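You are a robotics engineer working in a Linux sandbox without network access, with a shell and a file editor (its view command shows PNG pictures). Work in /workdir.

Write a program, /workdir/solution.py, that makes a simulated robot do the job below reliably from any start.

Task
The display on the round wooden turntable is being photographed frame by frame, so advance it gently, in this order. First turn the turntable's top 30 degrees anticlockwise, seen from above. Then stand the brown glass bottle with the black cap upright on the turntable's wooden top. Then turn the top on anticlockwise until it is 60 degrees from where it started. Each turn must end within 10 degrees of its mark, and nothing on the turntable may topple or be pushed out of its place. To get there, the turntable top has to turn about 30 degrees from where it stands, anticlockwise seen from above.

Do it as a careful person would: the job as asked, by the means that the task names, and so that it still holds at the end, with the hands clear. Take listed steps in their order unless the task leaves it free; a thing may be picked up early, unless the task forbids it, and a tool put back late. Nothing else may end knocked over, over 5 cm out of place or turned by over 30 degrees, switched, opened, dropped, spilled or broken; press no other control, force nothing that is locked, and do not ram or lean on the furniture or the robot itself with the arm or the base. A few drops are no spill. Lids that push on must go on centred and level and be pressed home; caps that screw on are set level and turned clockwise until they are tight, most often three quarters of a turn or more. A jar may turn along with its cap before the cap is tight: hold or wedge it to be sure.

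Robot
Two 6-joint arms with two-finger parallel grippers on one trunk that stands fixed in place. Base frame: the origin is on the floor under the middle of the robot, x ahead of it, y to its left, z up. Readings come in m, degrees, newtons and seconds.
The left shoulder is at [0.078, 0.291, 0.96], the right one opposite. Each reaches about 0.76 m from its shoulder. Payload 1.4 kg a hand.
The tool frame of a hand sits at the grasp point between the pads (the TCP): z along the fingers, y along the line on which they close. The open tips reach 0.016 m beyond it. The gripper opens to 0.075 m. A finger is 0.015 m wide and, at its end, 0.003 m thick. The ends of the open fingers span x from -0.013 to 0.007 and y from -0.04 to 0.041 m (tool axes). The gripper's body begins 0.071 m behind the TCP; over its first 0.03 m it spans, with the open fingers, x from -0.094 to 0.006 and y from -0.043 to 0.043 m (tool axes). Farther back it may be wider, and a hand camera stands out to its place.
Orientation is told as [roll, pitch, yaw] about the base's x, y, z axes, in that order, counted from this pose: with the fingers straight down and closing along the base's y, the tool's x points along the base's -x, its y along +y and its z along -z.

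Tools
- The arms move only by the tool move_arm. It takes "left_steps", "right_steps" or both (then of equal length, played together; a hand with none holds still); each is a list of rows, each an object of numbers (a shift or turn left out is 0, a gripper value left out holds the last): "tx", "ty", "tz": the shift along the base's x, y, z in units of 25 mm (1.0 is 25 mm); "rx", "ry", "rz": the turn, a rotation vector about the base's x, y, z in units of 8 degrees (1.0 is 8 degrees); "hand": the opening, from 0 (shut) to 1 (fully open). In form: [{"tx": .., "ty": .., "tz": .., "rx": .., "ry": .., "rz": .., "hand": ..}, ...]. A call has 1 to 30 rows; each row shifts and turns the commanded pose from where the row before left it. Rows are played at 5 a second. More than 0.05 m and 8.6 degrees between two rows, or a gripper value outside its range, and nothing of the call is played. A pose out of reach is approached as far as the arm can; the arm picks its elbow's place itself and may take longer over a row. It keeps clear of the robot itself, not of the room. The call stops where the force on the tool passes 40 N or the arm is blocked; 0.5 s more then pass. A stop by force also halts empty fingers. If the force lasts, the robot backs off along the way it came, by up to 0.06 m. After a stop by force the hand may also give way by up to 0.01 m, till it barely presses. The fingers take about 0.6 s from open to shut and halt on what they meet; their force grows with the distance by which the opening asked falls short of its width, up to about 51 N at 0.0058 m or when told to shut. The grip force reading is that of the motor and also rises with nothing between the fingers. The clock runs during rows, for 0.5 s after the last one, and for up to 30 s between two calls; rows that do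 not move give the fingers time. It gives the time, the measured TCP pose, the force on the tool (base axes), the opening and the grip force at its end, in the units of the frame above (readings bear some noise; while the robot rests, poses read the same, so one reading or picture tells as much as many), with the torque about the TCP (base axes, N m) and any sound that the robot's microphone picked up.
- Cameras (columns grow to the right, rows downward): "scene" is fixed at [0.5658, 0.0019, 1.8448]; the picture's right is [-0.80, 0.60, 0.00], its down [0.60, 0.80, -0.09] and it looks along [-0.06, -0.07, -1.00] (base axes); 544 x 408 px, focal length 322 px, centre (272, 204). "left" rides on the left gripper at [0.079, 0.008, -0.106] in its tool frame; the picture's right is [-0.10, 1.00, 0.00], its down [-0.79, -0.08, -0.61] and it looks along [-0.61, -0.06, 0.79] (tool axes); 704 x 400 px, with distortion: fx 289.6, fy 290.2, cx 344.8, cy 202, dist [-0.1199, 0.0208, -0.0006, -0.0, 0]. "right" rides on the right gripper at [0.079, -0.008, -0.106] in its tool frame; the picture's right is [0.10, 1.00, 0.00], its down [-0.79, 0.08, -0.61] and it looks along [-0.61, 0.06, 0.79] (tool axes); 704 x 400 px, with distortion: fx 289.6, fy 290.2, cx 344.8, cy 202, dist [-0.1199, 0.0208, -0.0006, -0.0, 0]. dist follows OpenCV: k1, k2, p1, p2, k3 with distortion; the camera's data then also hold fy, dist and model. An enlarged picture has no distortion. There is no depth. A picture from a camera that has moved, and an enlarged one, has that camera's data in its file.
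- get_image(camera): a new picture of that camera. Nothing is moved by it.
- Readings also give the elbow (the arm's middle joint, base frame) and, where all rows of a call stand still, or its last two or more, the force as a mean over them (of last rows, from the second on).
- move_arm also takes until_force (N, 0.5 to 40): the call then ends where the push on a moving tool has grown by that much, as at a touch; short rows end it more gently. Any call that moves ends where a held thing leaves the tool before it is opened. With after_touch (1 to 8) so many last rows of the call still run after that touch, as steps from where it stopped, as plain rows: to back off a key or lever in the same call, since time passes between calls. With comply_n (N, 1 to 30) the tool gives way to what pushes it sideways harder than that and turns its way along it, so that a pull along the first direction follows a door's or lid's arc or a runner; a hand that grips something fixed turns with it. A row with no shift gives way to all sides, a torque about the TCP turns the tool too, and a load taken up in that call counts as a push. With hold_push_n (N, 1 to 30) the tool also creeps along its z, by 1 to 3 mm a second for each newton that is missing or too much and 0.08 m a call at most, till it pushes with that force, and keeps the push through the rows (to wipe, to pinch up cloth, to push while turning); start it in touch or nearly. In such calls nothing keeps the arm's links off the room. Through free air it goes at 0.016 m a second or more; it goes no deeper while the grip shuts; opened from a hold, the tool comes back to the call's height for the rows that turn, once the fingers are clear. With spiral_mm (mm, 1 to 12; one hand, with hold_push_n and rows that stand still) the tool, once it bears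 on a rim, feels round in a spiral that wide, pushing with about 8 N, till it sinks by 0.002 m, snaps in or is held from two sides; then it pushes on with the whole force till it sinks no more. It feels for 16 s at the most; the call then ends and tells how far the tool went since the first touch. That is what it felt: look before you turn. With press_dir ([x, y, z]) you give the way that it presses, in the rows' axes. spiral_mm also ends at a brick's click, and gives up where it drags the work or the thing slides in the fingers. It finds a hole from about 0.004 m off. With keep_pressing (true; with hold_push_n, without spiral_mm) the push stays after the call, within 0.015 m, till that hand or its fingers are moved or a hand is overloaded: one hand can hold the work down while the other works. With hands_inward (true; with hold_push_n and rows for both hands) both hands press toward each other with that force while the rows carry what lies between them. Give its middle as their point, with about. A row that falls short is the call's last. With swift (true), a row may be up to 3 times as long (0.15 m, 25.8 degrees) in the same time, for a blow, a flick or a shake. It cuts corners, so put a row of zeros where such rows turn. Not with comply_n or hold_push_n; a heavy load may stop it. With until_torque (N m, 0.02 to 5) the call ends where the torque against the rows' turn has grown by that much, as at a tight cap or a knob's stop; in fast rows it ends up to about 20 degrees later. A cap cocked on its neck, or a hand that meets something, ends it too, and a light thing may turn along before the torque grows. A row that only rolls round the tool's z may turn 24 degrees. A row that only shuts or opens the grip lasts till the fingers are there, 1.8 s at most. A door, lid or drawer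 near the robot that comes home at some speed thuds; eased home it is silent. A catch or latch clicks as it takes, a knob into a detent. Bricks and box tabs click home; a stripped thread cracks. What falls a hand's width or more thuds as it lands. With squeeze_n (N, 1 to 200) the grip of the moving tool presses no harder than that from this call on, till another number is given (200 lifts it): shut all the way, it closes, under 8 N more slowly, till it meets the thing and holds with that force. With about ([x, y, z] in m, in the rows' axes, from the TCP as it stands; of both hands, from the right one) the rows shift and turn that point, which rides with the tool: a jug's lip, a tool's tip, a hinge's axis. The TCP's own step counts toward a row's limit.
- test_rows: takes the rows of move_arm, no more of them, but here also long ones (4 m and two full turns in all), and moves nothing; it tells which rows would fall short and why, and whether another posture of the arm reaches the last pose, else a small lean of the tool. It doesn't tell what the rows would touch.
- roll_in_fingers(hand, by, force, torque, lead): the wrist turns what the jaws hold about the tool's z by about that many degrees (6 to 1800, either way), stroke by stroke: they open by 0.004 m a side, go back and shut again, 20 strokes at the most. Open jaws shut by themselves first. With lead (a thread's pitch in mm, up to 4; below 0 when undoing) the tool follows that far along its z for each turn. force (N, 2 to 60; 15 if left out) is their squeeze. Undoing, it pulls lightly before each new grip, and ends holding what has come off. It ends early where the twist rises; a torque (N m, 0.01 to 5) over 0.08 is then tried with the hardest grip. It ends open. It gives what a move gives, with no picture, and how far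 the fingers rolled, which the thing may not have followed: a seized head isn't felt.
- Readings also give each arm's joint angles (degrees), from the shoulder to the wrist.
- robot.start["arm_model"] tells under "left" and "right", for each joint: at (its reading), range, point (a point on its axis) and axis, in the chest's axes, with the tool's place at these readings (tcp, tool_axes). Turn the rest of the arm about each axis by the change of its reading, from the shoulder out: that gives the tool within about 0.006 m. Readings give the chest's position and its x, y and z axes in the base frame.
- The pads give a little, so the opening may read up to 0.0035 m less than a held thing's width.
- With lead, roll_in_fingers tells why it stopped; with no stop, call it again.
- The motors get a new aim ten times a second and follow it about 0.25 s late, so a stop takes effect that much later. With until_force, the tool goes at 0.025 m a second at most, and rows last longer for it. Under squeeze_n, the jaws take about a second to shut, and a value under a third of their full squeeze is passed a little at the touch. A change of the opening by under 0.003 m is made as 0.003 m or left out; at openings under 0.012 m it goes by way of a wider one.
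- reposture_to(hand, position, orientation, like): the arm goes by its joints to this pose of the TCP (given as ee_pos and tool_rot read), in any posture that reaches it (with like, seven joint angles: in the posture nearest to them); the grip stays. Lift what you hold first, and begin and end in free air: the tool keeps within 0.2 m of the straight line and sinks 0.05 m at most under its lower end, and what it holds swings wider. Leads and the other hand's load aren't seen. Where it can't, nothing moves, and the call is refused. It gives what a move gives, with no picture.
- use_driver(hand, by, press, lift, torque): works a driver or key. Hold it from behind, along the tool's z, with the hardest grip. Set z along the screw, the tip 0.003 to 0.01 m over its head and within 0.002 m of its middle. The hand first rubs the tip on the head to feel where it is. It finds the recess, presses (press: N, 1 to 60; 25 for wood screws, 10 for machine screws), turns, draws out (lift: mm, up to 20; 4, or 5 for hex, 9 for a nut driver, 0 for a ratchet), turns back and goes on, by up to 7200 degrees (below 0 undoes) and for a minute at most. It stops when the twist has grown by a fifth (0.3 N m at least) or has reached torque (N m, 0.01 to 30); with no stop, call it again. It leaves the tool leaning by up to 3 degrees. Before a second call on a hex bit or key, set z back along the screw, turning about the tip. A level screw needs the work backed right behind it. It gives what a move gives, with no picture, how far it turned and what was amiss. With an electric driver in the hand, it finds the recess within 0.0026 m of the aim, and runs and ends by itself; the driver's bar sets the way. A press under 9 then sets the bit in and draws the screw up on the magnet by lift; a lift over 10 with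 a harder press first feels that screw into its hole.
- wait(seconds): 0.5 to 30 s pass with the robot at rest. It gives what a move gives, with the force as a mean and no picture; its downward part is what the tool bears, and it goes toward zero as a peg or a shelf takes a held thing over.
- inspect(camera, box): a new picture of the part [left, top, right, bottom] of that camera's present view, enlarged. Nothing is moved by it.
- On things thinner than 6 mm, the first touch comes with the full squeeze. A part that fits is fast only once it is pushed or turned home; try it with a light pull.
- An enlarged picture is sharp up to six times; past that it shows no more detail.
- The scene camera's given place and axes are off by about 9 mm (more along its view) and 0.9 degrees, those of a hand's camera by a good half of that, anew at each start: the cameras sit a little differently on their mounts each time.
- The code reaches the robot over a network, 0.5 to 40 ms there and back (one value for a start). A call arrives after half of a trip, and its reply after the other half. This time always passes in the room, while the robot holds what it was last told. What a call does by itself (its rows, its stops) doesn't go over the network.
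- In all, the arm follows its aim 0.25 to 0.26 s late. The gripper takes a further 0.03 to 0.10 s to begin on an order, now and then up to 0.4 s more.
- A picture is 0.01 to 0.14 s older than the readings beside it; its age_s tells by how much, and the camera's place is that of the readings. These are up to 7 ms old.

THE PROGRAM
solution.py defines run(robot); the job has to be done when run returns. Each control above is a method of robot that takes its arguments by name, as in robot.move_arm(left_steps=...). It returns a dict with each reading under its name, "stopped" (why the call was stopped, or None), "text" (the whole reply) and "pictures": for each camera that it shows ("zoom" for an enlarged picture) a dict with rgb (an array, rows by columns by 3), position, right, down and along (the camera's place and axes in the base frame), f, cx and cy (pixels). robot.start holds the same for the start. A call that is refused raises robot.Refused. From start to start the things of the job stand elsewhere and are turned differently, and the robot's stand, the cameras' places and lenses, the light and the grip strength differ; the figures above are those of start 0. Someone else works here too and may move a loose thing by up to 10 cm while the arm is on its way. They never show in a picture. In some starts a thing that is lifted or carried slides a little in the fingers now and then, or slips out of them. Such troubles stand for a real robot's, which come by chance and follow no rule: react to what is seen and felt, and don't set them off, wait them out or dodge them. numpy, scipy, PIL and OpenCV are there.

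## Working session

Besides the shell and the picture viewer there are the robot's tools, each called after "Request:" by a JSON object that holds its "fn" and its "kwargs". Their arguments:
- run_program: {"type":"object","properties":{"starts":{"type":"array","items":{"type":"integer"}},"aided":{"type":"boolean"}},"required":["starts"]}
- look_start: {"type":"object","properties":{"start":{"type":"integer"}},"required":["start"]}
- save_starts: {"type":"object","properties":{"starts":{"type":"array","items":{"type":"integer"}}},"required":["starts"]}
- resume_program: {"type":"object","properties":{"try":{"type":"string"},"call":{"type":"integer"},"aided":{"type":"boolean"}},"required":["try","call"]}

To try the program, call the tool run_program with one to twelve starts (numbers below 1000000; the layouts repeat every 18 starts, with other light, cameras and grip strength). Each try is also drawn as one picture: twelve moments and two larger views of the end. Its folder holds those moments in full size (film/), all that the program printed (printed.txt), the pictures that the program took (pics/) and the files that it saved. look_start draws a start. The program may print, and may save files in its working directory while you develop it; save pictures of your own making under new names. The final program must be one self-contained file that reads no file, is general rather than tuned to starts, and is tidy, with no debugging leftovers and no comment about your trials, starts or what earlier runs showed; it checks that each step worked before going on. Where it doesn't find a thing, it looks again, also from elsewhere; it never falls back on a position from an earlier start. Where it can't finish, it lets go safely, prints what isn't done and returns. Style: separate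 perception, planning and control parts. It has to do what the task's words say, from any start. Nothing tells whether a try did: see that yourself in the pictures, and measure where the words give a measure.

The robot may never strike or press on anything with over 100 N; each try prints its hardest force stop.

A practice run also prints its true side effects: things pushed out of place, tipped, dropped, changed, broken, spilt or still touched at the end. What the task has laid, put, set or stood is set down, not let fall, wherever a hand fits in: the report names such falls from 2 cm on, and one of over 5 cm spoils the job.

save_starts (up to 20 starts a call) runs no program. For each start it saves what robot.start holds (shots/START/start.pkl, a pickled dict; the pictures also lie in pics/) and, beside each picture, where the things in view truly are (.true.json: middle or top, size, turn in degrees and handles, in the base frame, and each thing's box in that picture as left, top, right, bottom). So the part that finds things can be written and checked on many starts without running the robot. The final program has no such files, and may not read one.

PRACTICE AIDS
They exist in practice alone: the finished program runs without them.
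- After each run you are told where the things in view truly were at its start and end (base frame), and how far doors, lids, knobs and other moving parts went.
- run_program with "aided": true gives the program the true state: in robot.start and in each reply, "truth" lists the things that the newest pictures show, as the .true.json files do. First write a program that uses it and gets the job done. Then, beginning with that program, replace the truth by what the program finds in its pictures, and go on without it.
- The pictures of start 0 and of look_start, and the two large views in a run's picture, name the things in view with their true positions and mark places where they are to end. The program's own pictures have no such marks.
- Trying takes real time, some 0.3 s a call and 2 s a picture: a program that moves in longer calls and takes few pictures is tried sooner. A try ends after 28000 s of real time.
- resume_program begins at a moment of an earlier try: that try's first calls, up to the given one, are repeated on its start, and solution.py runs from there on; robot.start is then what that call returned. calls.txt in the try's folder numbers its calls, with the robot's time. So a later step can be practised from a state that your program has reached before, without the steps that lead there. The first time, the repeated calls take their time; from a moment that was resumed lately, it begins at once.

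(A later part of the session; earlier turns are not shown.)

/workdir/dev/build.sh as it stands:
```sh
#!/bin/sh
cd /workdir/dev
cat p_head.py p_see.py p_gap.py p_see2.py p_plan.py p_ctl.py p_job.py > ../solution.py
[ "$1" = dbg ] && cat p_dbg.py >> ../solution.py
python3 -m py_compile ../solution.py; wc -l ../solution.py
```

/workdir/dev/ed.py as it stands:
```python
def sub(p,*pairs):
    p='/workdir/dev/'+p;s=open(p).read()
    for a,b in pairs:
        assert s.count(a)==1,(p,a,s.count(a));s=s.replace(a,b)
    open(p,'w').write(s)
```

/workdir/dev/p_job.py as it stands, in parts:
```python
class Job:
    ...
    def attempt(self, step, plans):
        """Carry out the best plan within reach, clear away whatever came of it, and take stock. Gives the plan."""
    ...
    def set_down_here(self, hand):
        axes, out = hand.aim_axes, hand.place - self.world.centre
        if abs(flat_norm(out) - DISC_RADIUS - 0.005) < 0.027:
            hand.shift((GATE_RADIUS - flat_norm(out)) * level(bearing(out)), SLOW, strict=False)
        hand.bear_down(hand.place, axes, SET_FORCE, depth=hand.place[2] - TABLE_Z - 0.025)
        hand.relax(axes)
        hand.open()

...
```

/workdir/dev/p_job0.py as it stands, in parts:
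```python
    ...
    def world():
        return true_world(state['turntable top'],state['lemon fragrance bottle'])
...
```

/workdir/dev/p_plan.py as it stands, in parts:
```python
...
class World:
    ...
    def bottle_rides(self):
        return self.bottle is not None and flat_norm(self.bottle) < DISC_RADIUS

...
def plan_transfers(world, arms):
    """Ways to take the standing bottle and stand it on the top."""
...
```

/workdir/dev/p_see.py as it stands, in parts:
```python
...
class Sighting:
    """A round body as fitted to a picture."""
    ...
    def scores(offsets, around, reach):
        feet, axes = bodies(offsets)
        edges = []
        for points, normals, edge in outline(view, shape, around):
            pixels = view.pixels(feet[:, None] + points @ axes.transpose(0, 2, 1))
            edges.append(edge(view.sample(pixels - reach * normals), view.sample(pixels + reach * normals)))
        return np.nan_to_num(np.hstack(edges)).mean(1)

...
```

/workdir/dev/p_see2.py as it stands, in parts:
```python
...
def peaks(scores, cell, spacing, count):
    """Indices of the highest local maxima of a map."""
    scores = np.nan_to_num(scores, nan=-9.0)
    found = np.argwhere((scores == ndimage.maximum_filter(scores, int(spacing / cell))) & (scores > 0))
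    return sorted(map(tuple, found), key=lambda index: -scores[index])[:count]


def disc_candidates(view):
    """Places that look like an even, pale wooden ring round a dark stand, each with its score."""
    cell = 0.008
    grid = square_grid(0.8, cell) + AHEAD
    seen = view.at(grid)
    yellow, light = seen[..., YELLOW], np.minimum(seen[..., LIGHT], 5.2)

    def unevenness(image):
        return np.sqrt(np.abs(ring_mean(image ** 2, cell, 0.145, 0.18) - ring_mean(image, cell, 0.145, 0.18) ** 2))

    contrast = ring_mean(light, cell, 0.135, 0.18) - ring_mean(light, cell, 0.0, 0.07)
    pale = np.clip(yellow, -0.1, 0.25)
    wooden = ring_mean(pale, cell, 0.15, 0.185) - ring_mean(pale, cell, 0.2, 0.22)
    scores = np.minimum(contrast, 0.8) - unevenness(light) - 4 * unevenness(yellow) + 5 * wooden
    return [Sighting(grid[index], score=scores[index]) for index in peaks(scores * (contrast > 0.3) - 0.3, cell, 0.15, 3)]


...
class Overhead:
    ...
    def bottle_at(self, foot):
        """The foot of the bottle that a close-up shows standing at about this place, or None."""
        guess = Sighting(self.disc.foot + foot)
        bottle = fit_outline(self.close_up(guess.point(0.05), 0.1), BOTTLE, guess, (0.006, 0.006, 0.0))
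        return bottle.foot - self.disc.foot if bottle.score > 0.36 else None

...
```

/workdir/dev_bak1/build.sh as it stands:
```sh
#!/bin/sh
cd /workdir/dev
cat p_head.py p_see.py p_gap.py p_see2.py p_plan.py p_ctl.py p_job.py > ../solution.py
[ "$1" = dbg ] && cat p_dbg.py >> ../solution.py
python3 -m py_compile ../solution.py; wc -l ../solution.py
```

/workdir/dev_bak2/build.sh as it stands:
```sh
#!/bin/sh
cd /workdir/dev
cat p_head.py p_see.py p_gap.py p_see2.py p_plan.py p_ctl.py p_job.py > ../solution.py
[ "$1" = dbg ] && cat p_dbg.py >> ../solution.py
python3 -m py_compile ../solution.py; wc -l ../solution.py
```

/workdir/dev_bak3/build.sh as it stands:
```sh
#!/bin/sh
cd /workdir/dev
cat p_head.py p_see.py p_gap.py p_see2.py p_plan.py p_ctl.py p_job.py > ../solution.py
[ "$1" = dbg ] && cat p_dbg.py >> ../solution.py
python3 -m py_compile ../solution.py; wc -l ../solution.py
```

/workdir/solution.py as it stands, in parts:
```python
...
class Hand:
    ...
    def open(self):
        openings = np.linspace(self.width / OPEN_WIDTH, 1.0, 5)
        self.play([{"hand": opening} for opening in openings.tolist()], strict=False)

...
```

Request:
{"fn": "run_program", "kwargs": {"starts": [25,26], "aided": true}}

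```text
start 25: the program ran to its end; ended at 154 s after 93 calls; force stops 0; side effects: none; picture: runs/035_start25/film.png
truly, at the start (base frame, m): turntable top middle [0.662, -0.069, 0.767], turned to 155.0 degrees (shut 0.0, open 360.0); lemon fragrance bottle middle [0.43, -0.089, 0.79], turned 57.0 degrees; fragrance bottle cap middle [0.43, -0.089, 0.836], turned 57.0 degrees; candle wick middle [0.423, 0.26, 0.805], turned 112.0 degrees; number two thermometer middle [0.428, 0.287, 0.852], turned 170.0 degrees; glass measuring jug middle [0.418, 0.263, 0.811], turned -14.0 degrees; probe cover middle [0.409, 0.349, 0.942], turned 170.0 degrees; dropper cap middle [0.564, -0.06, 0.855], turned -67.0 degrees; number two cork trivet middle [0.446, 0.271, 0.745], turned -80.0 degrees; dye bottle middle [0.564, -0.06, 0.82], turned -67.0 degrees; number four scale tare button middle [0.339, -0.373, 0.761], slid to -0.0 (shut 0.0, open 0.001); dropper cap middle [0.609, 0.034, 0.855], turned -130.0 degrees; dropper cap middle [0.625, -0.15, 0.855], turned -39.0 degrees; wax leaf middle [0.621, -0.088, 0.815], turned 145.0 degrees; wax succulent middle [0.621, -0.058, 0.819], turned -116.0 degrees; dye bottle middle [0.609, 0.034, 0.82], turned -130.0 degrees
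truly, at the end (base frame, m): turntable top middle [0.662, -0.069, 0.767], turned to 215.5 degrees (shut 0.0, open 360.0); lemon fragrance bottle middle [0.534, -0.149, 0.826], turned 68.0 degrees; wooden turntable top [0.662, -0.069, 0.776], turned 35.0 degrees; probe cover middle [0.409, 0.349, 0.942], turned 170.0 degrees; number two scale tare button middle [0.33, 0.484, 0.761], slid to -0.0 (shut 0.0, open 0.001); number four scale power button middle [0.339, -0.438, 0.761], slid to -0.0 (shut 0.0, open 0.001); number two scale power button middle [0.328, 0.419, 0.761], slid to -0.0 (shut 0.0, open 0.001); number four scale tare button middle [0.339, -0.373, 0.761], slid to -0.0 (shut 0.0, open 0.001); rose candle middle [0.335, 0.655, 0.786], turned -155.0 degrees; number four thermometer middle [0.445, -0.614, 0.851], turned -38.0 degrees; glass measuring jug middle [0.41, -0.611, 0.811], turned 54.0 degrees; candle wick middle [0.415, -0.602, 0.798], turned 123.0 degrees; checked cloth middle [0.169, -0.565, 0.682], its own corners [[0.252, -0.698, 0.587], [0.244, -0.422, 0.589], [0.149, -0.444, 0.552], [0.164, -0.696, 0.557]], 24% lying open; number two scale middle [0.397, 0.449, 0.75], turned -92.0 degrees; number four scale middle [0.407, -0.405, 0.75], turned -90.0 degrees; probe cover middle [0.496, -0.653, 0.941], turned -38.0 degrees
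truly, parts that move: turntable top turns from 0 (shut) to 360 (open) degrees: 155 at the start, 155 to 215.6 on the way, 215.5 at the end; number four scale tare button slides from 0 (shut) to 1 (open) mm: -0 at the start, -0 to -0 on the way, -0 at the end; number two scale tare button slides from 0 (shut) to 1 (open) mm: -0 at the start, -0 to -0 on the way, -0 at the end; number two scale power button slides from 0 (shut) to 1 (open) mm: -0 at the start, -0 to -0 on the way, -0 at the end; number four scale power button slides from 0 (shut) to 1 (open) mm: -0 at the start, -0 to -0 on the way, -0 at the end; spray trigger turns from 0 (shut) to 22 (open) degrees: -0 at the start, -0 to -0 on the way, -0 at the end
  c17 surv 0.0 155.0 [-230,-20,-36] [-232,-20,23]0 e104 f5
   right 215.0 30.0 21.3 35.0 0.8
  c20 rece [12,10]
  c26 bear True [8,2,4]
  c35 surv 30.5 185.5 [-229,-20,-36] [-232,-20,23]0 e82 f9
   right 45.0 15.5 -3.0 -177 6.4
  c53 rece [-7,12]
  c68 bear True [4,4,-5]
  c75 surv 30.5 185.3 [-148,-5,0] [-151,-5,59]0 e99 f8
   right 225.0 29.5 11.3 35.0 1.4
  c78 rece [-1,-1]
  c84 bear True [1,2,-2]
  c93 surv 60.5 215.5 [-125,-79,0] [-128,-80,59]0 e79 f11
Done: the top stands at 60.5 degrees with the bottle on it.

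start 26: the program ran to its end; ended at 157 s after 88 calls; force stops 0; side effects: none; picture: runs/035_start26/film.png
truly, at the start (base frame, m): turntable top middle [0.762, -0.069, 0.767], turned to 155.0 degrees (shut 0.0, open 360.0); lemon fragrance bottle middle [0.529, 0.053, 0.79], turned -52.0 degrees; wooden turntable top [0.762, -0.069, 0.776], turned -25.0 degrees; probe cover middle [0.509, 0.349, 0.942], turned 170.0 degrees; fragrance bottle cap middle [0.529, 0.053, 0.836], turned -52.0 degrees; candle wick middle [0.523, 0.26, 0.805], turned 112.0 degrees; glass measuring jug middle [0.518, 0.263, 0.811], turned -14.0 degrees; number two thermometer middle [0.528, 0.287, 0.852], turned 170.0 degrees; number four scale tare button middle [0.439, -0.373, 0.761], slid to -0.0 (shut 0.0, open 0.001); number two cork trivet middle [0.546, 0.271, 0.745], turned -80.0 degrees; number two scale power button middle [0.428, 0.419, 0.761], slid to -0.0 (shut 0.0, open 0.001); dropper cap middle [0.664, -0.06, 0.855], turned -67.0 degrees; number four scale power button middle [0.439, -0.438, 0.761], slid to -0.0 (shut 0.0, open 0.001); number four scale middle [0.507, -0.405, 0.75], turned -90.0 degrees; dye bottle middle [0.664, -0.06, 0.82], turned -67.0 degrees; laminated work mat middle [0.542, 0.37, 0.74], turned -90.0 degrees
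truly, at the end (base frame, m): turntable top middle [0.762, -0.069, 0.767], turned to 217.3 degrees (shut 0.0, open 360.0); lemon fragrance bottle middle [0.618, -0.123, 0.826], turned -48.0 degrees; wooden turntable top [0.762, -0.069, 0.776], turned 37.0 degrees; checked cloth middle [0.269, -0.565, 0.682], its own corners [[0.352, -0.698, 0.587], [0.344, -0.422, 0.589], [0.249, -0.444, 0.552], [0.264, -0.696, 0.557]], 24% lying open; number two scale tare button middle [0.43, 0.484, 0.761], slid to -0.0 (shut 0.0, open 0.001); probe cover middle [0.509, 0.349, 0.942], turned 170.0 degrees; number two scale power button middle [0.428, 0.419, 0.761], slid to -0.0 (shut 0.0, open 0.001); number four scale power button middle [0.439, -0.438, 0.761], slid to -0.0 (shut 0.0, open 0.001); number four scale tare button middle [0.439, -0.373, 0.761], slid to -0.0 (shut 0.0, open 0.001); rose candle middle [0.435, 0.655, 0.786], turned -155.0 degrees; number four thermometer middle [0.545, -0.614, 0.851], turned -38.0 degrees; glass measuring jug middle [0.51, -0.611, 0.811], turned 54.0 degrees; number two scale middle [0.497, 0.449, 0.75], turned -92.0 degrees; number four scale middle [0.507, -0.405, 0.75], turned -90.0 degrees
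truly, parts that move: turntable top turns from 0 (shut) to 360 (open) degrees: 155 at the start, 155 to 217.3 on the way, 217.3 at the end; number four scale tare button slides from 0 (shut) to 1 (open) mm: -0 at the start, -0 to -0 on the way, -0 at the end; number two scale power button slides from 0 (shut) to 1 (open) mm: -0 at the start, -0 to -0 on the way, -0 at the end; number four scale power button slides from 0 (shut) to 1 (open) mm: -0 at the start, -0 to -0 on the way, -0 at the end; number two scale tare button slides from 0 (shut) to 1 (open) mm: -0 at the start, -0 to -0 on the way, -0 at the end; spray trigger turns from 0 (shut) to 22 (open) degrees: -0 at the start, -0 to -0 on the way, -0 at the end
  c17 surv 0.0 155.0 [-230,124,-36] [-233,122,23]0 e105 f5
   right 200.0 30.0 3.2 35.0 1.9
  c20 rece [9,4]
  c25 bear True [3,1,2]
  c33 surv 32.0 187.2 [-231,122,-36] [-233,122,23]0 e51 f10
   right 45.0 36.8 9.7 171 13.7
  c50 rece [1,2]
  c65 bear True [2,0,-2]
  c72 surv 31.5 186.6 [-150,27,0] [-151,27,59]0 e60 f16
   right 200.0 28.5 13.8 35.0 5.5
  c75 rece [-1,-1]
  c80 bear True [5,2,2]
  c88 surv 62.5 217.3 [-142,-53,0] [-144,-54,59]0 e52 f11
Done: the top stands at 62.5 degrees with the bottle on it.
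```

```bash
cd /workdir; rm -rf dev_bak3; cp -r dev dev_bak3; dev/build.sh; python3 - <<'E'
import ast,re
src=open('solution.py').read(); t=ast.parse(src)
names=set()
for n in ast.walk(t):
    if isinstance(n,(ast.FunctionDef,ast.ClassDef)): names.add(n.name)
    if isinstance(n,ast.Name) and isinstance(n.ctx,ast.Store): names.add(n.id)
    if isinstance(n,ast.alias): names.add(n.asname or n.name)
    if isinstance(n,ast.arg): names.add(n.arg)
print('once:',[n for n in names if len(re.findall(r'\b'+n+r'\b',src))<2])
for f in ast.walk(t):
    if isinstance(f,ast.FunctionDef):
        st={n.id for n in ast.walk(f) if isinstance(n,ast.Name) and isinstance(n.ctx,ast.Store)}|{a.arg for a in f.args.args}
        ld={n.id for n in ast.walk(f) if isinstance(n,ast.Name) and isinstance(n.ctx,ast.Load)}
        if st-ld-{'_','self'}: print(f.name,st-ld)
L=src.split('\n')
print('long',[(i+1,len(l)) for i,l in enumerate(L) if len(l)>120])
for i,l in enumerate(L):
    if re.match(r'(def|class|@|# ====)',l) and not re.match(r'(@|# )',L[i-1]):
        k=0
        while not L[i-1-k].strip(): k+=1
        if k!=2: print('blank',i+1,k,l[:30])
print([l.strip() for l in L if 'print(' in l or 'open(' in l or 'truth' in l])
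E
grep -n "#" solution.py | grep -v "====" | cut -c1-150
```

```text
1282 ../solution.py
once: []
long [(288, 122)]
blank 235 1 class GapMap:
blank 258 3 def ring_mean(image, cell, inn
blank 493 1 # ============================
['self.open()', 'def open(self):', 'print("This step is begun anew:", trouble)', 'hand.open()', 'print(f"Done: the top stands at {job.world.turned:.1f} degrees with the bottle on it.")', 'print(f"Not done: {\'; \'.join(job.steps_left())} ({trouble}).")']
12:# The job (degrees).
17:# Sizes of the things (m). A profile lists (radius, height over the foot) of a round body.
26:AHEAD = np.array([0.5, 0.0, TOP_Z])    # the middle of the room in front of the robot
71:# Perception
75:DISC_SEEN, BOTTLE_SEEN, GRAIN_SEEN = 0.35, 0.22, 0.35    # least scores that count as a find
140:# A shape lists its convex parts, the foremost last: (radius, height) pairs, edge samples, the edge's look.
390:        self.correction = np.zeros(3)    # from where this camera sees the top to where the hands find it
494:# Planning
497:PRESS_RADIUS = 0.169      # where the fingertips bear on the top
498:SPOT_RADIUS = 0.150       # where the bottle is stood
499:TIP_DROP = 0.017          # height of the TCP over a surface that the tips touch
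500:GRIP_HEIGHT = 0.052       # height of the TCP over the bottle's foot
501:CAP_HEIGHT = 0.096        # the same for a pinch of its cap
502:PAD_MIDDLE = np.array([-0.003, 0.0, -0.008])    # tool frame: the bottle's axis is to pass through here
503:APPROACH = 0.115          # length of the straight way in to a grasp
504:GATE_RADIUS = 0.240       # where the bottle rises from the table's height to the top's
505:CARRY_GAP = 0.019         # air under the carried bottle
506:MOST_SLIDE = 0.012        # farther down in the fingers, it would be held by its shoulder
510:BENCH = (0.170, 0.450, 0.845)   # the robot's own bench: front x, half width, top z
518:    STIFFNESS = np.array([80.0, 80.0, 80.0, 10.0, 10.0, 10.0])    # N m / rad
601:    turned: float                # degrees since the start
602:    display: GapMap              # distance to the things that stand on the top
603:    clutter: GapMap              # distance to the work places around the turntable
604:    bottle: np.ndarray = None    # its foot, where it stands
605:    fallen: Sighting = None      # its pose, where it lies
894:# Control
898:FAST, SLOW, CREEP = 0.16, 0.06, 0.025    # m/s
899:DRAG_FORCE, SET_FORCE = 7.0, 3.0         # N
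900:FULL_GRIP, LOOSE_GRIP = 200.0, 3.0       # N
1218:        with suppress(Trouble):    # the robot may take the swing for a loss of the bottle, and stop
```

```bash
cd /workdir; sed -n '/^class Job/,$p' solution.py | sed -n '1,36p;72,250p'
```

```text
class Job:
    """The steps of the job. Each one is checked from above, and tried again where it hasn't worked."""

    def __init__(self, robot):
        self.hands = {side: Hand(robot, side) for side in ("left", "right")}
        self.arms = {side: hand.model for side, hand in self.hands.items()}
        self.overhead = Overhead(robot)
        self.world = None
        self.failures = []

    def work(self):
        self.survey()
        for _ in range(MOST_ATTEMPTS):
            if not self.world.has_bottle():
                raise Trouble("the bottle can't be found")
            if self.world.bottle is None:
                self.attempt(self.stand_up, plan_rightings(self.world, self.arms))
            elif self.turn_left():
                self.turn(self.turn_left())
            elif not self.world.bottle_rides():
                self.attempt(self.transfer, plan_transfers(self.world, self.arms))
        if self.steps_left():
            raise Trouble("too many attempts came to nothing")

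    def turn_left(self):
        """Degrees to the mark that is due, or zero once the top is near enough to it."""
        turn = (SECOND_MARK if self.world.bottle_rides() else FIRST_MARK) - self.world.turned
        return turn if abs(turn) > min(MARK_AIM + len(self.failures), MARK_LIMIT) else 0.0

    def steps_left(self):
        steps = [f"turning the top to {FIRST_MARK:.0f} degrees", "standing the bottle on the top",
                 f"turning the top to {SECOND_MARK:.0f} degrees"]
        return steps[2 * self.world.bottle_rides() + (not self.turn_left()):] if self.world else steps

    def survey(self):
        """Take stock from above; what is missing there is searched for with the hands' cameras."""

    def attempt(self, step, plans):
        """Carry out the best plan within reach, clear away whatever came of it, and take stock. Gives the plan."""
        plans = sorted(plans, key=lambda plan: plan.cost + 1.5 * sum(map(plan.resembles, self.failures)))
        plan = next((plan for plan in plans[:60] if self.hands[plan.side].reaches(plan.key_poses(self.world))), None)
        if plan is None:
            raise Trouble("there is no free way within reach")
        try:
            step(self.hands[plan.side], plan)
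        except Trouble as trouble:
            print("This step is begun anew:", trouble)
            self.failures.append(plan)
            self.let_go(self.hands[plan.side])
        self.survey()
        return plan

    def let_go(self, hand):
        """Set down whatever the fingers still have hold of, and draw back."""
        for _ in range(3):
            with suppress(Trouble):
                if hand.grips_something():
                    self.set_down_here(hand)
                hand.back_off()
                return

    def set_down_here(self, hand):
        axes, out = hand.aim_axes, hand.place - self.world.centre
        if abs(flat_norm(out) - DISC_RADIUS - 0.005) < 0.027:
            hand.shift((GATE_RADIUS - flat_norm(out)) * level(bearing(out)), SLOW, strict=False)
        hand.bear_down(hand.place, axes, SET_FORCE, depth=hand.place[2] - TABLE_Z - 0.025)
        hand.relax(axes)
        hand.open()

    def locate_disc(self, hand, view, hold=None):
        """The top's middle and the levelling by the hand's camera; if need be, from a little higher up."""
        for last in (False, True):
            if hold is None:
                bottle = bottle_from_hand(view, Sighting(self.world.centre + self.world.bottle), 0.02, least=0.35)
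            else:
                bottle = hold.carried_by(hand.place, hand.axes)
            hidden = [hand.fingers()] + ([bottle.wrapping(BOTTLE_RADIUS, BOTTLE_HEIGHT)] if bottle else [])
            found = disc_from_hand(view, hand.place, hidden, self.world.centre)
            if found is not None:
                return found
            if not last:
                hand.shift(0.025 * UP, SLOW)
                view = hand.look()
        raise Trouble("the hand's camera doesn't find the top")

    def recentre(self, shift):
        """Take the top to stand this far from where it was thought to, as a hand has found."""
        self.overhead.correction += shift * [1, 1, 0]
        self.world.centre += shift * [1, 1, 0]

    def turn(self, degrees):
        before = self.world.turned
        stroke = self.attempt(self.drag, plan_strokes(self.world, self.arms, degrees))
        if (self.world.turned - before) / stroke.sweep < 0.5 and stroke not in self.failures:
            self.failures.append(stroke)

    def drag(self, hand, stroke):
        """Bear on the top's free edge with the shut fingertips and lead it round."""
        hand.travel(stroke.view(self.world.centre, 0.5), opening=0.0)
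        centre, _ = self.locate_disc(hand, hand.look())
        ahead = level(bearing(centre - hand.place))
        self.recentre((centre - self.world.centre) @ ahead * ahead)
        if not self.failures and self.overhead.bottle_at(self.world.bottle) is None:
            raise Trouble("the bottle isn't seen where it was")
        axes, first = hand.aim_axes, press_place(centre, stroke.start)
        hand.follow([stroke.view(centre, 0.0), (first + 0.038 * UP, axes)], SLOW)
        hand.settle(first, weights=(1, 1, 0))
        slipped = sum(isinstance(plan, Stroke) for plan in self.failures)
        if not hand.bear_down(first, axes, DRAG_FORCE + 1.5 * min(slipped, 3)):
            raise Trouble("the fingertips didn't meet the top")
        start = bearing(hand.place - centre)
        shares = 0.5 - 0.5 * np.cos(np.linspace(0, np.pi, 21)[1:])
        hand.follow([(hand.aim + PRESS_RADIUS * (level(start + share * stroke.sweep) - level(start)), hand.aim_axes)
                     for share in shares], FAST, strict=False)
        for _ in range(2):
            short = stroke.sweep - wrap(bearing(hand.place - centre) - start)
            if 1.0 < abs(short) < 12.0:
                hand.shift(np.radians(short) * PRESS_RADIUS * level(start + stroke.sweep + 90), CREEP, strict=False)
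        hand.relax(axes)
        hand.follow([hand.leaning(hand.place, axes, -4.0)], CREEP)
        hand.follow([stroke.view(centre, 1.0)], SLOW)

    def transfer(self, hand, plan):
        """Take the bottle, carry it low over the table to the rim beside its spot, and stand it there."""
        hand.travel(plan.key_poses(self.world)[0], opening=1.0)
        foot = self.overhead.bottle_at(self.world.bottle)
        hold = self.take_bottle(hand, plan, Sighting(self.world.bottle), FULL_GRIP)
        hold = self.held_bottle(hand, hand.look(), hold)
        if foot is not None:
            self.recentre(hand.place + hand.axes @ hold.point(GRIP_HEIGHT) - self.world.centre - foot)
        hand.go(hand.place + CARRY_GAP * UP, weights=(0, 0, 1))
        hand.follow(plan.way_to_gate(self.world.centre, hand.aim, hand.aim[2]), SLOW)
        hand.set_down(self.bring_over_spot(hand, plan, hold))

    def stand_up(self, hand, plan):
        """Lift the fallen bottle by its cap and stand it on the table."""
        hand.travel(plan.key_poses(self.world)[0], opening=1.0)
        self.take_bottle(hand, plan, self.world.fallen, LOOSE_GRIP)
        if abs(hand.width - 2 * CAP_RADIUS) > 0.005:
            raise Trouble("the bottle's cap isn't between the fingers")
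        way = plan.way_up(self.world, hand.aim)
        with suppress(Trouble):    # the robot may take the swing for a loss of the bottle, and stop
            hand.follow(way[:1], SLOW)
        if not hand.grips_something():
            raise Trouble("the cap slid out of the fingers")
        hand.follow(way, SLOW)
        hand.set_down(self.world.centre + plan.spot + (CAP_HEIGHT + 0.004) * UP)

    def take_bottle(self, hand, plan, bottle, squeeze):
        """Close in on the bottle by the hand's camera and grip it. Gives its pose in the tool frame."""
        bottle = replace(bottle, foot=self.world.centre + bottle.foot)
        for doubt, least, back in ((0.02, 0.42, 0.06), (0.008, 0.38, 0.0), (0.006, BOTTLE_SEEN, 0.0)):
            bottle = bottle_from_hand(hand.look(), bottle, doubt, least=least)
            if bottle is None:
                raise Trouble("the bottle isn't where it was")
            hand.go(plan.grip_place(bottle) - back * hand.aim_axes[:, 2])
        hand.shut(squeeze)
        return bottle.seen_from(hand.place, hand.axes)

    def held_bottle(self, hand, view, last_hold):
        """The bottle's present pose in the tool frame."""
        if abs(hand.width - 2 * BOTTLE_RADIUS) > 0.006:
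            raise Trouble("the bottle's body isn't between the fingers")
        bottle = bottle_from_hand(view, last_hold.carried_by(hand.place, hand.axes), 0.008, lean=5.0)
        if bottle is None:
            raise Trouble("the bottle doesn't sit in the fingers as it did")
        if (hand.place - bottle.foot) @ bottle.axes[:, 2] > GRIP_HEIGHT + MOST_SLIDE:
            raise Trouble("the bottle has slid down in the fingers")
        return bottle.seen_from(hand.place, hand.axes)

    def bring_over_spot(self, hand, plan, first_hold):
        """Steer the held bottle over its spot by the hand's camera. Gives the TCP's place with it standing there."""
        hold = first_hold
        for stop_short in (0.010, 0.0, 0.0, 0.0):
            view = hand.look()
            hold = self.held_bottle(hand, view, hold)
            centre, levelling = self.locate_disc(hand, view, hold)
            axes = tool_axes(plan.place_heading, plan.tilt + righting_tilt(first_hold, hold))
            righted = np.trace(axes.T @ hand.aim_axes) > 2.995
            if not righted:
                hand.follow([(hand.aim, axes)], SLOW)
            target = centre + plan.spot - levelling @ hand.axes @ hold.foot
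            if righted and flat_norm(target - hand.place) < 0.005:
                break
            if hand.place[2] < target[2] + 0.5 * CARRY_GAP:
                hand.go(target + CARRY_GAP * UP, weights=(0, 0, 1))
                hold = self.held_bottle(hand, hand.look(), hold)
            hand.go(target + stop_short * level(bearing(plan.spot)), weights=(1, 1, 0))
        return target

    def withdraw(self):
        for hand in self.hands.values():
            self.let_go(hand)
            with suppress(Trouble):
                hand.park(PARK_BEARING)


def run(robot):
    job = Job(robot)
    try:
        job.work()
        print(f"Done: the top stands at {job.world.turned:.1f} degrees with the bottle on it.")
    except (Trouble, robot.Refused) as trouble:
        with suppress(robot.Refused):
            job.withdraw()
        print(f"Not done: {'; '.join(job.steps_left())} ({trouble}).")
```

```bash
cd /workdir/dev; python3 - <<'E'
from ed import sub
import re
sub('p_job.py',
("""            elif not self.world.bottle_rides():
                self.attempt(self.transfer, plan_transfers(self.world, self.arms))
""","""            elif not self.world.bottle_rides():
                self.attempt(self.transfer, plan_transfers(self.world, self.arms))
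            else:
                break
"""),
("""        if not self.failures and self.overhead.bottle_at(self.world.bottle) is None:
""","""        if not self.failures and self.overhead.bottle_at(self.world.bottle) is None:    # once only: the arm may hide it
"""),
("""    def set_down_here(self, hand):
""","""    def set_down_here(self, hand):
        \"\"\"Lower the held bottle onto what is under it; from over the rim, onto the table beside it.\"\"\"
"""))
sub('p_see2.py',("""    return [Sighting(grid[index], score=scores[index]) for index in peaks(scores * (contrast > 0.3) - 0.3, cell, 0.15, 3)]
""","""    best = peaks(scores * (contrast > 0.3) - 0.3, cell, 0.15, 3)
    return [Sighting(grid[index], score=scores[index]) for index in best]
"""))
sub('p_head.py',("# Sizes of the things (m). A profile lists (radius, height over the foot) of a round body.","# Sizes of the things (m). The tiers of the stand in the top's middle are (radius, height over the top)."),
("the middle of the room in front of the robot","the searches are centred here, in front of the robot"))
for f in ('p_job.py','p_plan.py'):
    s=open(f).read().replace('turn_left','turn_due').replace('righting_tilt','tilt_against_swivel'); open(f,'w').write(s)
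for f in ('p_see.py','p_gap.py','p_see2.py','p_plan.py','p_ctl.py','p_job.py'):
    s=open(f).read().strip('\n'); open(f,'w').write('\n\n'+s+'\n')
s=open('p_head.py').read().strip('\n'); open('p_head.py','w').write(s+'\n')
E
cd ..; dev/build.sh; awk 'length>120{print FILENAME": "FNR}' solution.py; python3 - <<'E'
import re
s=open('/workdir/solution.py').read(); print(len(re.findall(r'\n{4,}',s)), re.findall(r'[^\n]\n\n(?:class|def|# ===)',s))
E
md5sum solution.py; cp solution.py final_v1.py
```

```text
1287 ../solution.py
0 []
f5cca552e8c020bbb0a09079013a0ee8  solution.py
```

Request:
{"fn": "run_program", "kwargs": {"starts": [120,121,122,123,124,125]}}

```text
start 120: the program ran to its end; ended at 178 s after 113 calls; force stops 0; side effects: none; picture: runs/036_start120/film.png
truly, at the start (base frame, m): turntable top middle [0.712, -0.069, 0.767], turned to 155.0 degrees (shut 0.0, open 360.0); lemon fragrance bottle middle [0.403, 0.08, 0.79], turned 154.0 degrees; fragrance bottle cap middle [0.403, 0.08, 0.836], turned 154.0 degrees; number four scale power button middle [0.39, -0.438, 0.761], slid to -0.0 (shut 0.0, open 0.001); probe cover middle [0.459, 0.349, 0.942], turned 170.0 degrees; number four scale tare button middle [0.39, -0.373, 0.761], slid to -0.0 (shut 0.0, open 0.001); glass measuring jug middle [0.468, 0.264, 0.811], turned -14.0 degrees; number two thermometer middle [0.478, 0.287, 0.852], turned 170.0 degrees; number four scale middle [0.458, -0.405, 0.75], turned -90.0 degrees; number four thermometer middle [0.496, -0.613, 0.851], turned -38.0 degrees; glass measuring jug middle [0.461, -0.611, 0.811], turned 54.0 degrees; laminated work mat middle [0.475, -0.493, 0.74], turned -91.0 degrees; checked cloth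 middle [0.219, -0.565, 0.682], its own corners [[0.302, -0.698, 0.587], [0.294, -0.422, 0.589], [0.199, -0.444, 0.552], [0.214, -0.696, 0.557]], 24% lying open; number two cork trivet middle [0.496, 0.271, 0.745], turned -80.0 degrees; probe cover middle [0.547, -0.653, 0.941], turned -38.0 degrees; number four cork trivet middle [0.478, -0.585, 0.745], turned 20.0 degrees
truly, at the end (base frame, m): turntable top middle [0.712, -0.069, 0.767], turned to 214.4 degrees (shut 0.0, open 360.0); lemon fragrance bottle middle [0.574, -0.14, 0.826], turned 159.0 degrees; probe cover middle [0.459, 0.349, 0.942], turned 170.0 degrees; number two scale tare button middle [0.379, 0.484, 0.761], slid to -0.0 (shut 0.0, open 0.001); number two scale power button middle [0.378, 0.419, 0.761], slid to -0.0 (shut 0.0, open 0.001); number four scale power button middle [0.39, -0.438, 0.761], slid to -0.0 (shut 0.0, open 0.001); number four scale tare button middle [0.39, -0.373, 0.761], slid to -0.0 (shut 0.0, open 0.001); checked cloth middle [0.219, -0.565, 0.682], its own corners [[0.302, -0.698, 0.587], [0.294, -0.422, 0.589], [0.199, -0.444, 0.552], [0.214, -0.696, 0.557]], 24% lying open; rose candle middle [0.385, 0.655, 0.786], turned -155.0 degrees; number two scale middle [0.447, 0.45, 0.75], turned -91.0 degrees; number four thermometer middle [0.496, -0.613, 0.851], turned -38.0 degrees; glass measuring jug middle [0.461, -0.611, 0.811], turned 54.0 degrees; number four scale middle [0.458, -0.405, 0.75], turned -90.0 degrees; tealight middle [0.45, 0.63, 0.751], turned -180.0 degrees; laminated work mat middle [0.475, -0.493, 0.74], turned -91.0 degrees; probe cover middle [0.547, -0.653, 0.941], turned -38.0 degrees
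truly, parts that move: turntable top turns from 0 (shut) to 360 (open) degrees: 155 at the start, 155 to 214.4 on the way, 214.4 at the end; number four scale power button slides from 0 (shut) to 1 (open) mm: -0 at the start, -0 to -0 on the way, -0 at the end; number four scale tare button slides from 0 (shut) to 1 (open) mm: -0 at the start, -0 to -0 on the way, -0 at the end; number two scale tare button slides from 0 (shut) to 1 (open) mm: -0 at the start, -0 to -0 on the way, -0 at the end; number two scale power button slides from 0 (shut) to 1 (open) mm: -0 at the start, -0 to -0 on the way, -0 at the end; spray trigger turns from 0 (shut) to 22 (open) degrees: -0 at the start, -0 to -0 on the way, -0 at the end
This step is begun anew: the right arm was stopped: stopped in row 12 (right hand): the held thing left the tool; the commanded pose is now the measured one
Done: the top stands at 59.5 degrees with the bottle on it.

start 121: the program ran to its end; ended at 139 s after 78 calls; force stops 0; side effects: none; picture: runs/036_start121/film.png
truly, at the start (base frame, m): turntable top middle [0.762, -0.019, 0.767], turned to 155.0 degrees (shut 0.0, open 360.0); lemon fragrance bottle middle [0.411, 0.034, 0.79], turned -157.0 degrees; wooden turntable top [0.762, -0.019, 0.776], turned -25.0 degrees; fragrance bottle cap middle [0.411, 0.034, 0.836], turned -157.0 degrees; number four scale tare button middle [0.439, -0.323, 0.761], slid to -0.0 (shut 0.0, open 0.001); probe cover middle [0.509, 0.399, 0.942], turned 170.0 degrees; candle wick middle [0.523, 0.31, 0.805], turned 112.0 degrees; glass measuring jug middle [0.518, 0.313, 0.811], turned -14.0 degrees; number two thermometer middle [0.528, 0.337, 0.852], turned 170.0 degrees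; number four scale power button middle [0.439, -0.388, 0.761], slid to -0.0 (shut 0.0, open 0.001); number four scale middle [0.507, -0.355, 0.75], turned -90.0 degrees; dropper cap middle [0.664, -0.01, 0.855], turned -67.0 degrees; dye bottle middle [0.664, -0.01, 0.82], turned -67.0 degrees; number two cork trivet middle [0.546, 0.321, 0.745], turned -80.0 degrees; number two scale power button middle [0.428, 0.469, 0.761], slid to -0.0 (shut 0.0, open 0.001); dropper cap middle [0.725, -0.1, 0.855], turned -39.0 degrees
truly, at the end (base frame, m): turntable top middle [0.762, -0.019, 0.767], turned to 214.1 degrees (shut 0.0, open 360.0); lemon fragrance bottle middle [0.71, -0.161, 0.826], turned -125.0 degrees; wooden turntable top [0.762, -0.019, 0.776], turned 34.0 degrees; checked cloth middle [0.269, -0.515, 0.682], its own corners [[0.352, -0.648, 0.587], [0.344, -0.372, 0.589], [0.249, -0.394, 0.552], [0.264, -0.646, 0.557]], 24% lying open; probe cover middle [0.509, 0.399, 0.942], turned 170.0 degrees; number two scale power button middle [0.428, 0.469, 0.761], slid to -0.0 (shut 0.0, open 0.001); number two scale tare button middle [0.43, 0.534, 0.761], slid to -0.0 (shut 0.0, open 0.001); number four scale power button middle [0.439, -0.388, 0.761], slid to -0.0 (shut 0.0, open 0.001); number four scale tare button middle [0.439, -0.323, 0.761], slid to -0.0 (shut 0.0, open 0.001); number four thermometer middle [0.545, -0.564, 0.851], turned -38.0 degrees; glass measuring jug middle [0.51, -0.561, 0.811], turned 54.0 degrees; candle wick middle [0.515, -0.552, 0.798], turned 123.0 degrees; rose candle middle [0.435, 0.705, 0.786], turned -155.0 degrees; number two scale middle [0.497, 0.499, 0.75], turned -92.0 degrees; probe cover middle [0.596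, -0.603, 0.941], turned -38.0 degrees; number four scale middle [0.507, -0.355, 0.75], turned -90.0 degrees
truly, parts that move: turntable top turns from 0 (shut) to 360 (open) degrees: 155 at the start, 155 to 214.5 on the way, 214.1 at the end; number four scale tare button slides from 0 (shut) to 1 (open) mm: -0 at the start, -0 to -0 on the way, -0 at the end; number four scale power button slides from 0 (shut) to 1 (open) mm: -0 at the start, -0 to -0 on the way, -0 at the end; number two scale power button slides from 0 (shut) to 1 (open) mm: -0 at the start, -0 to -0 on the way, -0 at the end; number two scale tare button slides from 0 (shut) to 1 (open) mm: -0 at the start, -0 to -0 on the way, -0 at the end; spray trigger turns from 0 (shut) to 22 (open) degrees: -0 at the start, -0 to -0 on the way, -0 at the end
Done: the top stands at 59.0 degrees with the bottle on it.

start 122: the program ran to its end; ended at 401 s after 285 calls; force stops 0; side effects: none; picture: runs/036_start122/film.png
truly, at the start (base frame, m): turntable top middle [0.662, -0.069, 0.767], turned to 155.0 degrees (shut 0.0, open 360.0); lemon fragrance bottle middle [0.333, -0.044, 0.79], turned 60.0 degrees; fragrance bottle cap middle [0.333, -0.044, 0.836], turned 60.0 degrees; probe cover middle [0.409, 0.349, 0.942], turned 170.0 degrees; candle wick middle [0.423, 0.26, 0.805], turned 112.0 degrees; number two thermometer middle [0.428, 0.287, 0.852], turned 170.0 degrees; glass measuring jug middle [0.418, 0.264, 0.811], turned -14.0 degrees; dropper cap middle [0.564, -0.059, 0.855], turned -67.0 degrees; number four scale tare button middle [0.34, -0.373, 0.761], slid to -0.0 (shut 0.0, open 0.001); number two cork trivet middle [0.446, 0.271, 0.745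], turned -80.0 degrees; dye bottle middle [0.564, -0.059, 0.82], turned -67.0 degrees; dropper cap middle [0.625, -0.15, 0.855], turned -39.0 degrees; number four scale middle [0.408, -0.405, 0.75], turned -90.0 degrees; dye bottle middle [0.625, -0.15, 0.82], turned -39.0 degrees; wax leaf middle [0.621, -0.088, 0.815], turned 145.0 degrees; number four scale power button middle [0.34, -0.438, 0.761], slid to -0.0 (shut 0.0, open 0.001)
truly, at the end (base frame, m): turntable top middle [0.662, -0.069, 0.767], turned to 215.4 degrees (shut 0.0, open 360.0); lemon fragrance bottle middle [0.539, -0.153, 0.826], turned -49.0 degrees; probe cover middle [0.409, 0.349, 0.942], turned 170.0 degrees; number two scale power button middle [0.328, 0.419, 0.761], slid to -0.0 (shut 0.0, open 0.001); number four scale power button middle [0.34, -0.438, 0.761], slid to -0.0 (shut 0.0, open 0.001); number two scale middle [0.397, 0.45, 0.75], turned -91.0 degrees; number four scale tare button middle [0.34, -0.373, 0.761], slid to -0.0 (shut 0.0, open 0.001); checked cloth middle [0.169, -0.565, 0.682], its own corners [[0.252, -0.698, 0.587], [0.244, -0.422, 0.589], [0.149, -0.444, 0.552], [0.164, -0.696, 0.557]], 24% lying open; number four thermometer middle [0.446, -0.613, 0.851], turned -38.0 degrees; glass measuring jug middle [0.411, -0.611, 0.811], turned 54.0 degrees; candle wick middle [0.416, -0.602, 0.798], turned 123.0 degrees; number four scale middle [0.408, -0.405, 0.75], turned -90.0 degrees; laminated work mat middle [0.425, -0.493, 0.74], turned -91.0 degrees; number four cork trivet middle [0.428, -0.585, 0.745], turned 20.0 degrees; laminated work mat middle [0.442, 0.37, 0.74], turned -90.0 degrees; glass measuring jug middle [0.418, 0.264, 0.811], turned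 -14.0 degrees
truly, parts that move: turntable top turns from 0 (shut) to 360 (open) degrees: 155 at the start, 155 to 216.1 on the way, 215.4 at the end; number four scale tare button slides from 0 (shut) to 1 (open) mm: -0 at the start, -0 to -0 on the way, -0 at the end; number four scale power button slides from 0 (shut) to 1 (open) mm: -0 at the start, -0 to -0 on the way, -0 at the end; number two scale tare button slides from 0 (shut) to 1 (open) mm: -0 at the start, -0 to -0 on the way, -0 at the end; number two scale power button slides from 0 (shut) to 1 (open) mm: -0 at the start, -0 to -0 on the way, -0 at the end; spray trigger turns from 0 (shut) to 22 (open) degrees: -0 at the start, -0 to -0 on the way, -0 at the end
This step is begun anew: the hand's camera doesn't find the top
This step is begun anew: the hand's camera doesn't find the top
This step is begun anew: the hand's camera doesn't find the top
This step is begun anew: the hand's camera doesn't find the top
This step is begun anew: the hand's camera doesn't find the top
This step is begun anew: the hand's camera doesn't find the top
Done: the top stands at 60.5 degrees with the bottle on it.

start 123: the program ran to its end; ended at 176 s after 98 calls; force stops 0; side effects: none; picture: runs/036_start123/film.png
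truly, at the start (base frame, m): turntable top middle [0.712, -0.069, 0.767], turned to 155.0 degrees (shut 0.0, open 360.0); lemon fragrance bottle middle [0.403, 0.013, 0.79], turned 10.0 degrees; fragrance bottle cap middle [0.403, 0.013, 0.836], turned 10.0 degrees; probe cover middle [0.459, 0.349, 0.942], turned 170.0 degrees; candle wick middle [0.473, 0.26, 0.805], turned 112.0 degrees; glass measuring jug middle [0.468, 0.264, 0.811], turned -14.0 degrees; number two thermometer middle [0.478, 0.287, 0.852], turned 170.0 degrees; number four scale tare button middle [0.39, -0.373, 0.761], slid to -0.0 (shut 0.0, open 0.001); dropper cap middle [0.614, -0.059, 0.855], turned -67.0 degrees; dye bottle middle [0.614, -0.059, 0.82], turned -67.0 degrees; number two cork trivet middle [0.496, 0.271, 0.745], turned -80.0 degrees; number four scale power button middle [0.39, -0.438, 0.761], slid to -0.0 (shut 0.0, open 0.001); number four scale middle [0.458, -0.405, 0.75], turned -90.0 degrees; number two scale power button middle [0.378, 0.419, 0.761], slid to -0.0 (shut 0.0, open 0.001); dropper cap middle [0.675, -0.15, 0.855], turned -39.0 degrees; dye bottle middle [0.675, -0.15, 0.82], turned -39.0 degrees
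truly, at the end (base frame, m): turntable top middle [0.712, -0.069, 0.767], turned to 211.3 degrees (shut 0.0, open 360.0); lemon fragrance bottle middle [0.578, -0.139, 0.826], turned 5.0 degrees; probe cover middle [0.459, 0.349, 0.942], turned 170.0 degrees; number two scale tare button middle [0.379, 0.484, 0.761], slid to -0.0 (shut 0.0, open 0.001); number two scale power button middle [0.378, 0.419, 0.761], slid to -0.0 (shut 0.0, open 0.001); number four scale power button middle [0.39, -0.438, 0.761], slid to -0.0 (shut 0.0, open 0.001); checked cloth middle [0.219, -0.565, 0.682], its own corners [[0.302, -0.698, 0.587], [0.294, -0.422, 0.589], [0.199, -0.444, 0.552], [0.214, -0.696, 0.557]], 24% lying open; number four scale tare button middle [0.39, -0.373, 0.761], slid to -0.0 (shut 0.0, open 0.001); rose candle middle [0.385, 0.655, 0.786], turned -155.0 degrees; number two scale middle [0.447, 0.45, 0.75], turned -91.0 degrees; number four thermometer middle [0.496, -0.613, 0.851], turned -38.0 degrees; glass measuring jug middle [0.461, -0.611, 0.811], turned 54.0 degrees; number four scale middle [0.458, -0.405, 0.75], turned -90.0 degrees; probe cover middle [0.547, -0.653, 0.941], turned -38.0 degrees; laminated work mat middle [0.475, -0.493, 0.74], turned -91.0 degrees; tealight middle [0.45, 0.63, 0.751], turned -180.0 degrees
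truly, parts that move: turntable top turns from 0 (shut) to 360 (open) degrees: 155 at the start, 155 to 211.3 on the way, 211.3 at the end; number four scale tare button slides from 0 (shut) to 1 (open) mm: -0 at the start, -0 to -0 on the way, -0 at the end; number four scale power button slides from 0 (shut) to 1 (open) mm: -0 at the start, -0 to -0 on the way, -0 at the end; number two scale power button slides from 0 (shut) to 1 (open) mm: -0 at the start, -0 to -0 on the way, -0 at the end; number two scale tare button slides from 0 (shut) to 1 (open) mm: -0 at the start, -0 to -0 on the way, -0 at the end; spray trigger turns from 0 (shut) to 22 (open) degrees: -0 at the start, -0 to -0 on the way, -0 at the end
Done: the top stands at 56.0 degrees with the bottle on it.

start 124: the program ran to its end; ended at 139 s after 81 calls; force stops 0; side effects: none; picture: runs/036_start124/film.png
truly, at the start (base frame, m): turntable top middle [0.762, -0.069, 0.767], turned to 155.0 degrees (shut 0.0, open 360.0); lemon fragrance bottle middle [0.42, 0.012, 0.79], turned 2.0 degrees; number four scale power button middle [0.439, -0.438, 0.761], slid to -0.0 (shut 0.0, open 0.001); fragrance bottle cap middle [0.42, 0.012, 0.836], turned 2.0 degrees; number four scale tare button middle [0.439, -0.373, 0.761], slid to -0.0 (shut 0.0, open 0.001); probe cover middle [0.509, 0.349, 0.942], turned 170.0 degrees; checked cloth middle [0.269, -0.565, 0.682], its own corners [[0.352, -0.698, 0.587], [0.344, -0.422, 0.589], [0.249, -0.444, 0.552], [0.264, -0.696, 0.557]], 24% lying open; number four scale middle [0.507, -0.405, 0.75], turned -90.0 degrees; glass measuring jug middle [0.51, -0.611, 0.811], turned 54.0 degrees; candle wick middle [0.523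, 0.26, 0.805], turned 112.0 degrees; glass measuring jug middle [0.518, 0.263, 0.811], turned -14.0 degrees; number two thermometer middle [0.528, 0.287, 0.852], turned 170.0 degrees; laminated work mat middle [0.525, -0.493, 0.74], turned -91.0 degrees; number four cork trivet middle [0.528, -0.585, 0.745], turned 20.0 degrees; probe cover middle [0.596, -0.653, 0.941], turned -38.0 degrees; number two cork trivet middle [0.546, 0.271, 0.745], turned -80.0 degrees
truly, at the end (base frame, m): turntable top middle [0.762, -0.069, 0.767], turned to 216.9 degrees (shut 0.0, open 360.0); lemon fragrance bottle middle [0.721, -0.218, 0.826], turned 35.0 degrees; checked cloth middle [0.269, -0.565, 0.682], its own corners [[0.352, -0.698, 0.587], [0.344, -0.422, 0.589], [0.249, -0.444, 0.552], [0.264, -0.696, 0.557]], 24% lying open; number two scale tare button middle [0.43, 0.484, 0.761], slid to -0.0 (shut 0.0, open 0.001); probe cover middle [0.509, 0.349, 0.942], turned 170.0 degrees; number two scale power button middle [0.428, 0.419, 0.761], slid to -0.0 (shut 0.0, open 0.001); number four scale power button middle [0.439, -0.438, 0.761], slid to -0.0 (shut 0.0, open 0.001); number four scale tare button middle [0.439, -0.373, 0.761], slid to -0.0 (shut 0.0, open 0.001); rose candle middle [0.435, 0.655, 0.786], turned -155.0 degrees; number four thermometer middle [0.545, -0.614, 0.851], turned -38.0 degrees; number two scale middle [0.497, 0.449, 0.75], turned -92.0 degrees; glass measuring jug middle [0.51, -0.611, 0.811], turned 54.0 degrees; number four scale middle [0.507, -0.405, 0.75], turned -90.0 degrees
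truly, parts that move: turntable top turns from 0 (shut) to 360 (open) degrees: 155 at the start, 155 to 217.5 on the way, 216.9 at the end; number four scale power button slides from 0 (shut) to 1 (open) mm: -0 at the start, -0 to -0 on the way, -0 at the end; number four scale tare button slides from 0 (shut) to 1 (open) mm: -0 at the start, -0 to -0 on the way, -0 at the end; number two scale tare button slides from 0 (shut) to 1 (open) mm: -0 at the start, -0 to -0 on the way, -0 at the end; number two scale power button slides from 0 (shut) to 1 (open) mm: -0 at the start, -0 to -0 on the way, -0 at the end; spray trigger turns from 0 (shut) to 22 (open) degrees: -0 at the start, -0 to -0 on the way, -0 at the end
Done: the top stands at 62.0 degrees with the bottle on it.

start 125: the program ran to its end; ended at 129 s after 79 calls; force stops 0; side effects: none; picture: runs/036_start125/film.png
truly, at the start (base frame, m): turntable top middle [0.662, -0.119, 0.767], turned to 155.0 degrees (shut 0.0, open 360.0); lemon fragrance bottle middle [0.35, -0.113, 0.79], turned -64.0 degrees; fragrance bottle cap middle [0.35, -0.113, 0.836], turned -64.0 degrees; probe cover middle [0.409, 0.299, 0.942], turned 170.0 degrees; number two thermometer middle [0.428, 0.237, 0.852], turned 170.0 degrees; candle wick middle [0.423, 0.21, 0.805], turned 112.0 degrees; glass measuring jug middle [0.418, 0.213, 0.811], turned -14.0 degrees; number two cork trivet middle [0.446, 0.221, 0.745], turned -80.0 degrees; dropper cap middle [0.564, -0.11, 0.855], turned -67.0 degrees; dropper cap middle [0.609, -0.016, 0.855], turned -130.0 degrees; laminated work mat middle [0.442, 0.32, 0.74], turned -90.0 degrees; dye bottle middle [0.564, -0.11, 0.82], turned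 -67.0 degrees; number two scale power button middle [0.328, 0.369, 0.761], slid to -0.0 (shut 0.0, open 0.001); dye bottle middle [0.609, -0.016, 0.82], turned -130.0 degrees; number four scale tare button middle [0.339, -0.423, 0.761], slid to -0.0 (shut 0.0, open 0.001); plastic beaker middle [0.511, 0.344, 0.772], turned -5.0 degrees
truly, at the end (base frame, m): turntable top middle [0.662, -0.119, 0.767], turned to 218.3 degrees (shut 0.0, open 360.0); lemon fragrance bottle middle [0.528, -0.199, 0.826], turned -55.0 degrees; probe cover middle [0.409, 0.299, 0.942], turned 170.0 degrees; number two scale tare button middle [0.33, 0.434, 0.761], slid to -0.0 (shut 0.0, open 0.001); rose candle middle [0.335, 0.605, 0.786], turned -155.0 degrees; number four scale power button middle [0.339, -0.488, 0.761], slid to -0.0 (shut 0.0, open 0.001); number four scale tare button middle [0.339, -0.423, 0.761], slid to -0.0 (shut 0.0, open 0.001); number two scale power button middle [0.328, 0.369, 0.761], slid to -0.0 (shut 0.0, open 0.001); number two scale middle [0.397, 0.399, 0.75], turned -92.0 degrees; number four scale middle [0.407, -0.455, 0.75], turned -90.0 degrees; number four thermometer middle [0.445, -0.664, 0.851], turned -38.0 degrees; checked cloth middle [0.169, -0.615, 0.682], its own corners [[0.252, -0.748, 0.587], [0.244, -0.472, 0.589], [0.149, -0.494, 0.552], [0.164, -0.746, 0.557]], 24% lying open; tealight middle [0.4, 0.58, 0.751], turned 180.0 degrees; glass measuring jug middle [0.41, -0.661, 0.811], turned 54.0 degrees; wooden candle lid middle [0.325, 0.695, 0.747], turned -140.0 degrees; laminated work mat middle [0.425, -0.543, 0.74], turned -91.0 degrees
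truly, parts that move: turntable top turns from 0 (shut) to 360 (open) degrees: 155 at the start, 154.9 to 218.4 on the way, 218.3 at the end; number two scale power button slides from 0 (shut) to 1 (open) mm: -0 at the start, -0 to -0 on the way, -0 at the end; number four scale tare button slides from 0 (shut) to 1 (open) mm: -0 at the start, -0 to -0 on the way, -0 at the end; number two scale tare button slides from 0 (shut) to 1 (open) mm: -0 at the start, -0 to -0 on the way, -0 at the end; number four scale power button slides from 0 (shut) to 1 (open) mm: -0 at the start, -0 to -0 on the way, -0 at the end; spray trigger turns from 0 (shut) to 22 (open) degrees: -0 at the start, -0 to -0 on the way, -0 at the end
Done: the top stands at 63.0 degrees with the bottle on it.
```

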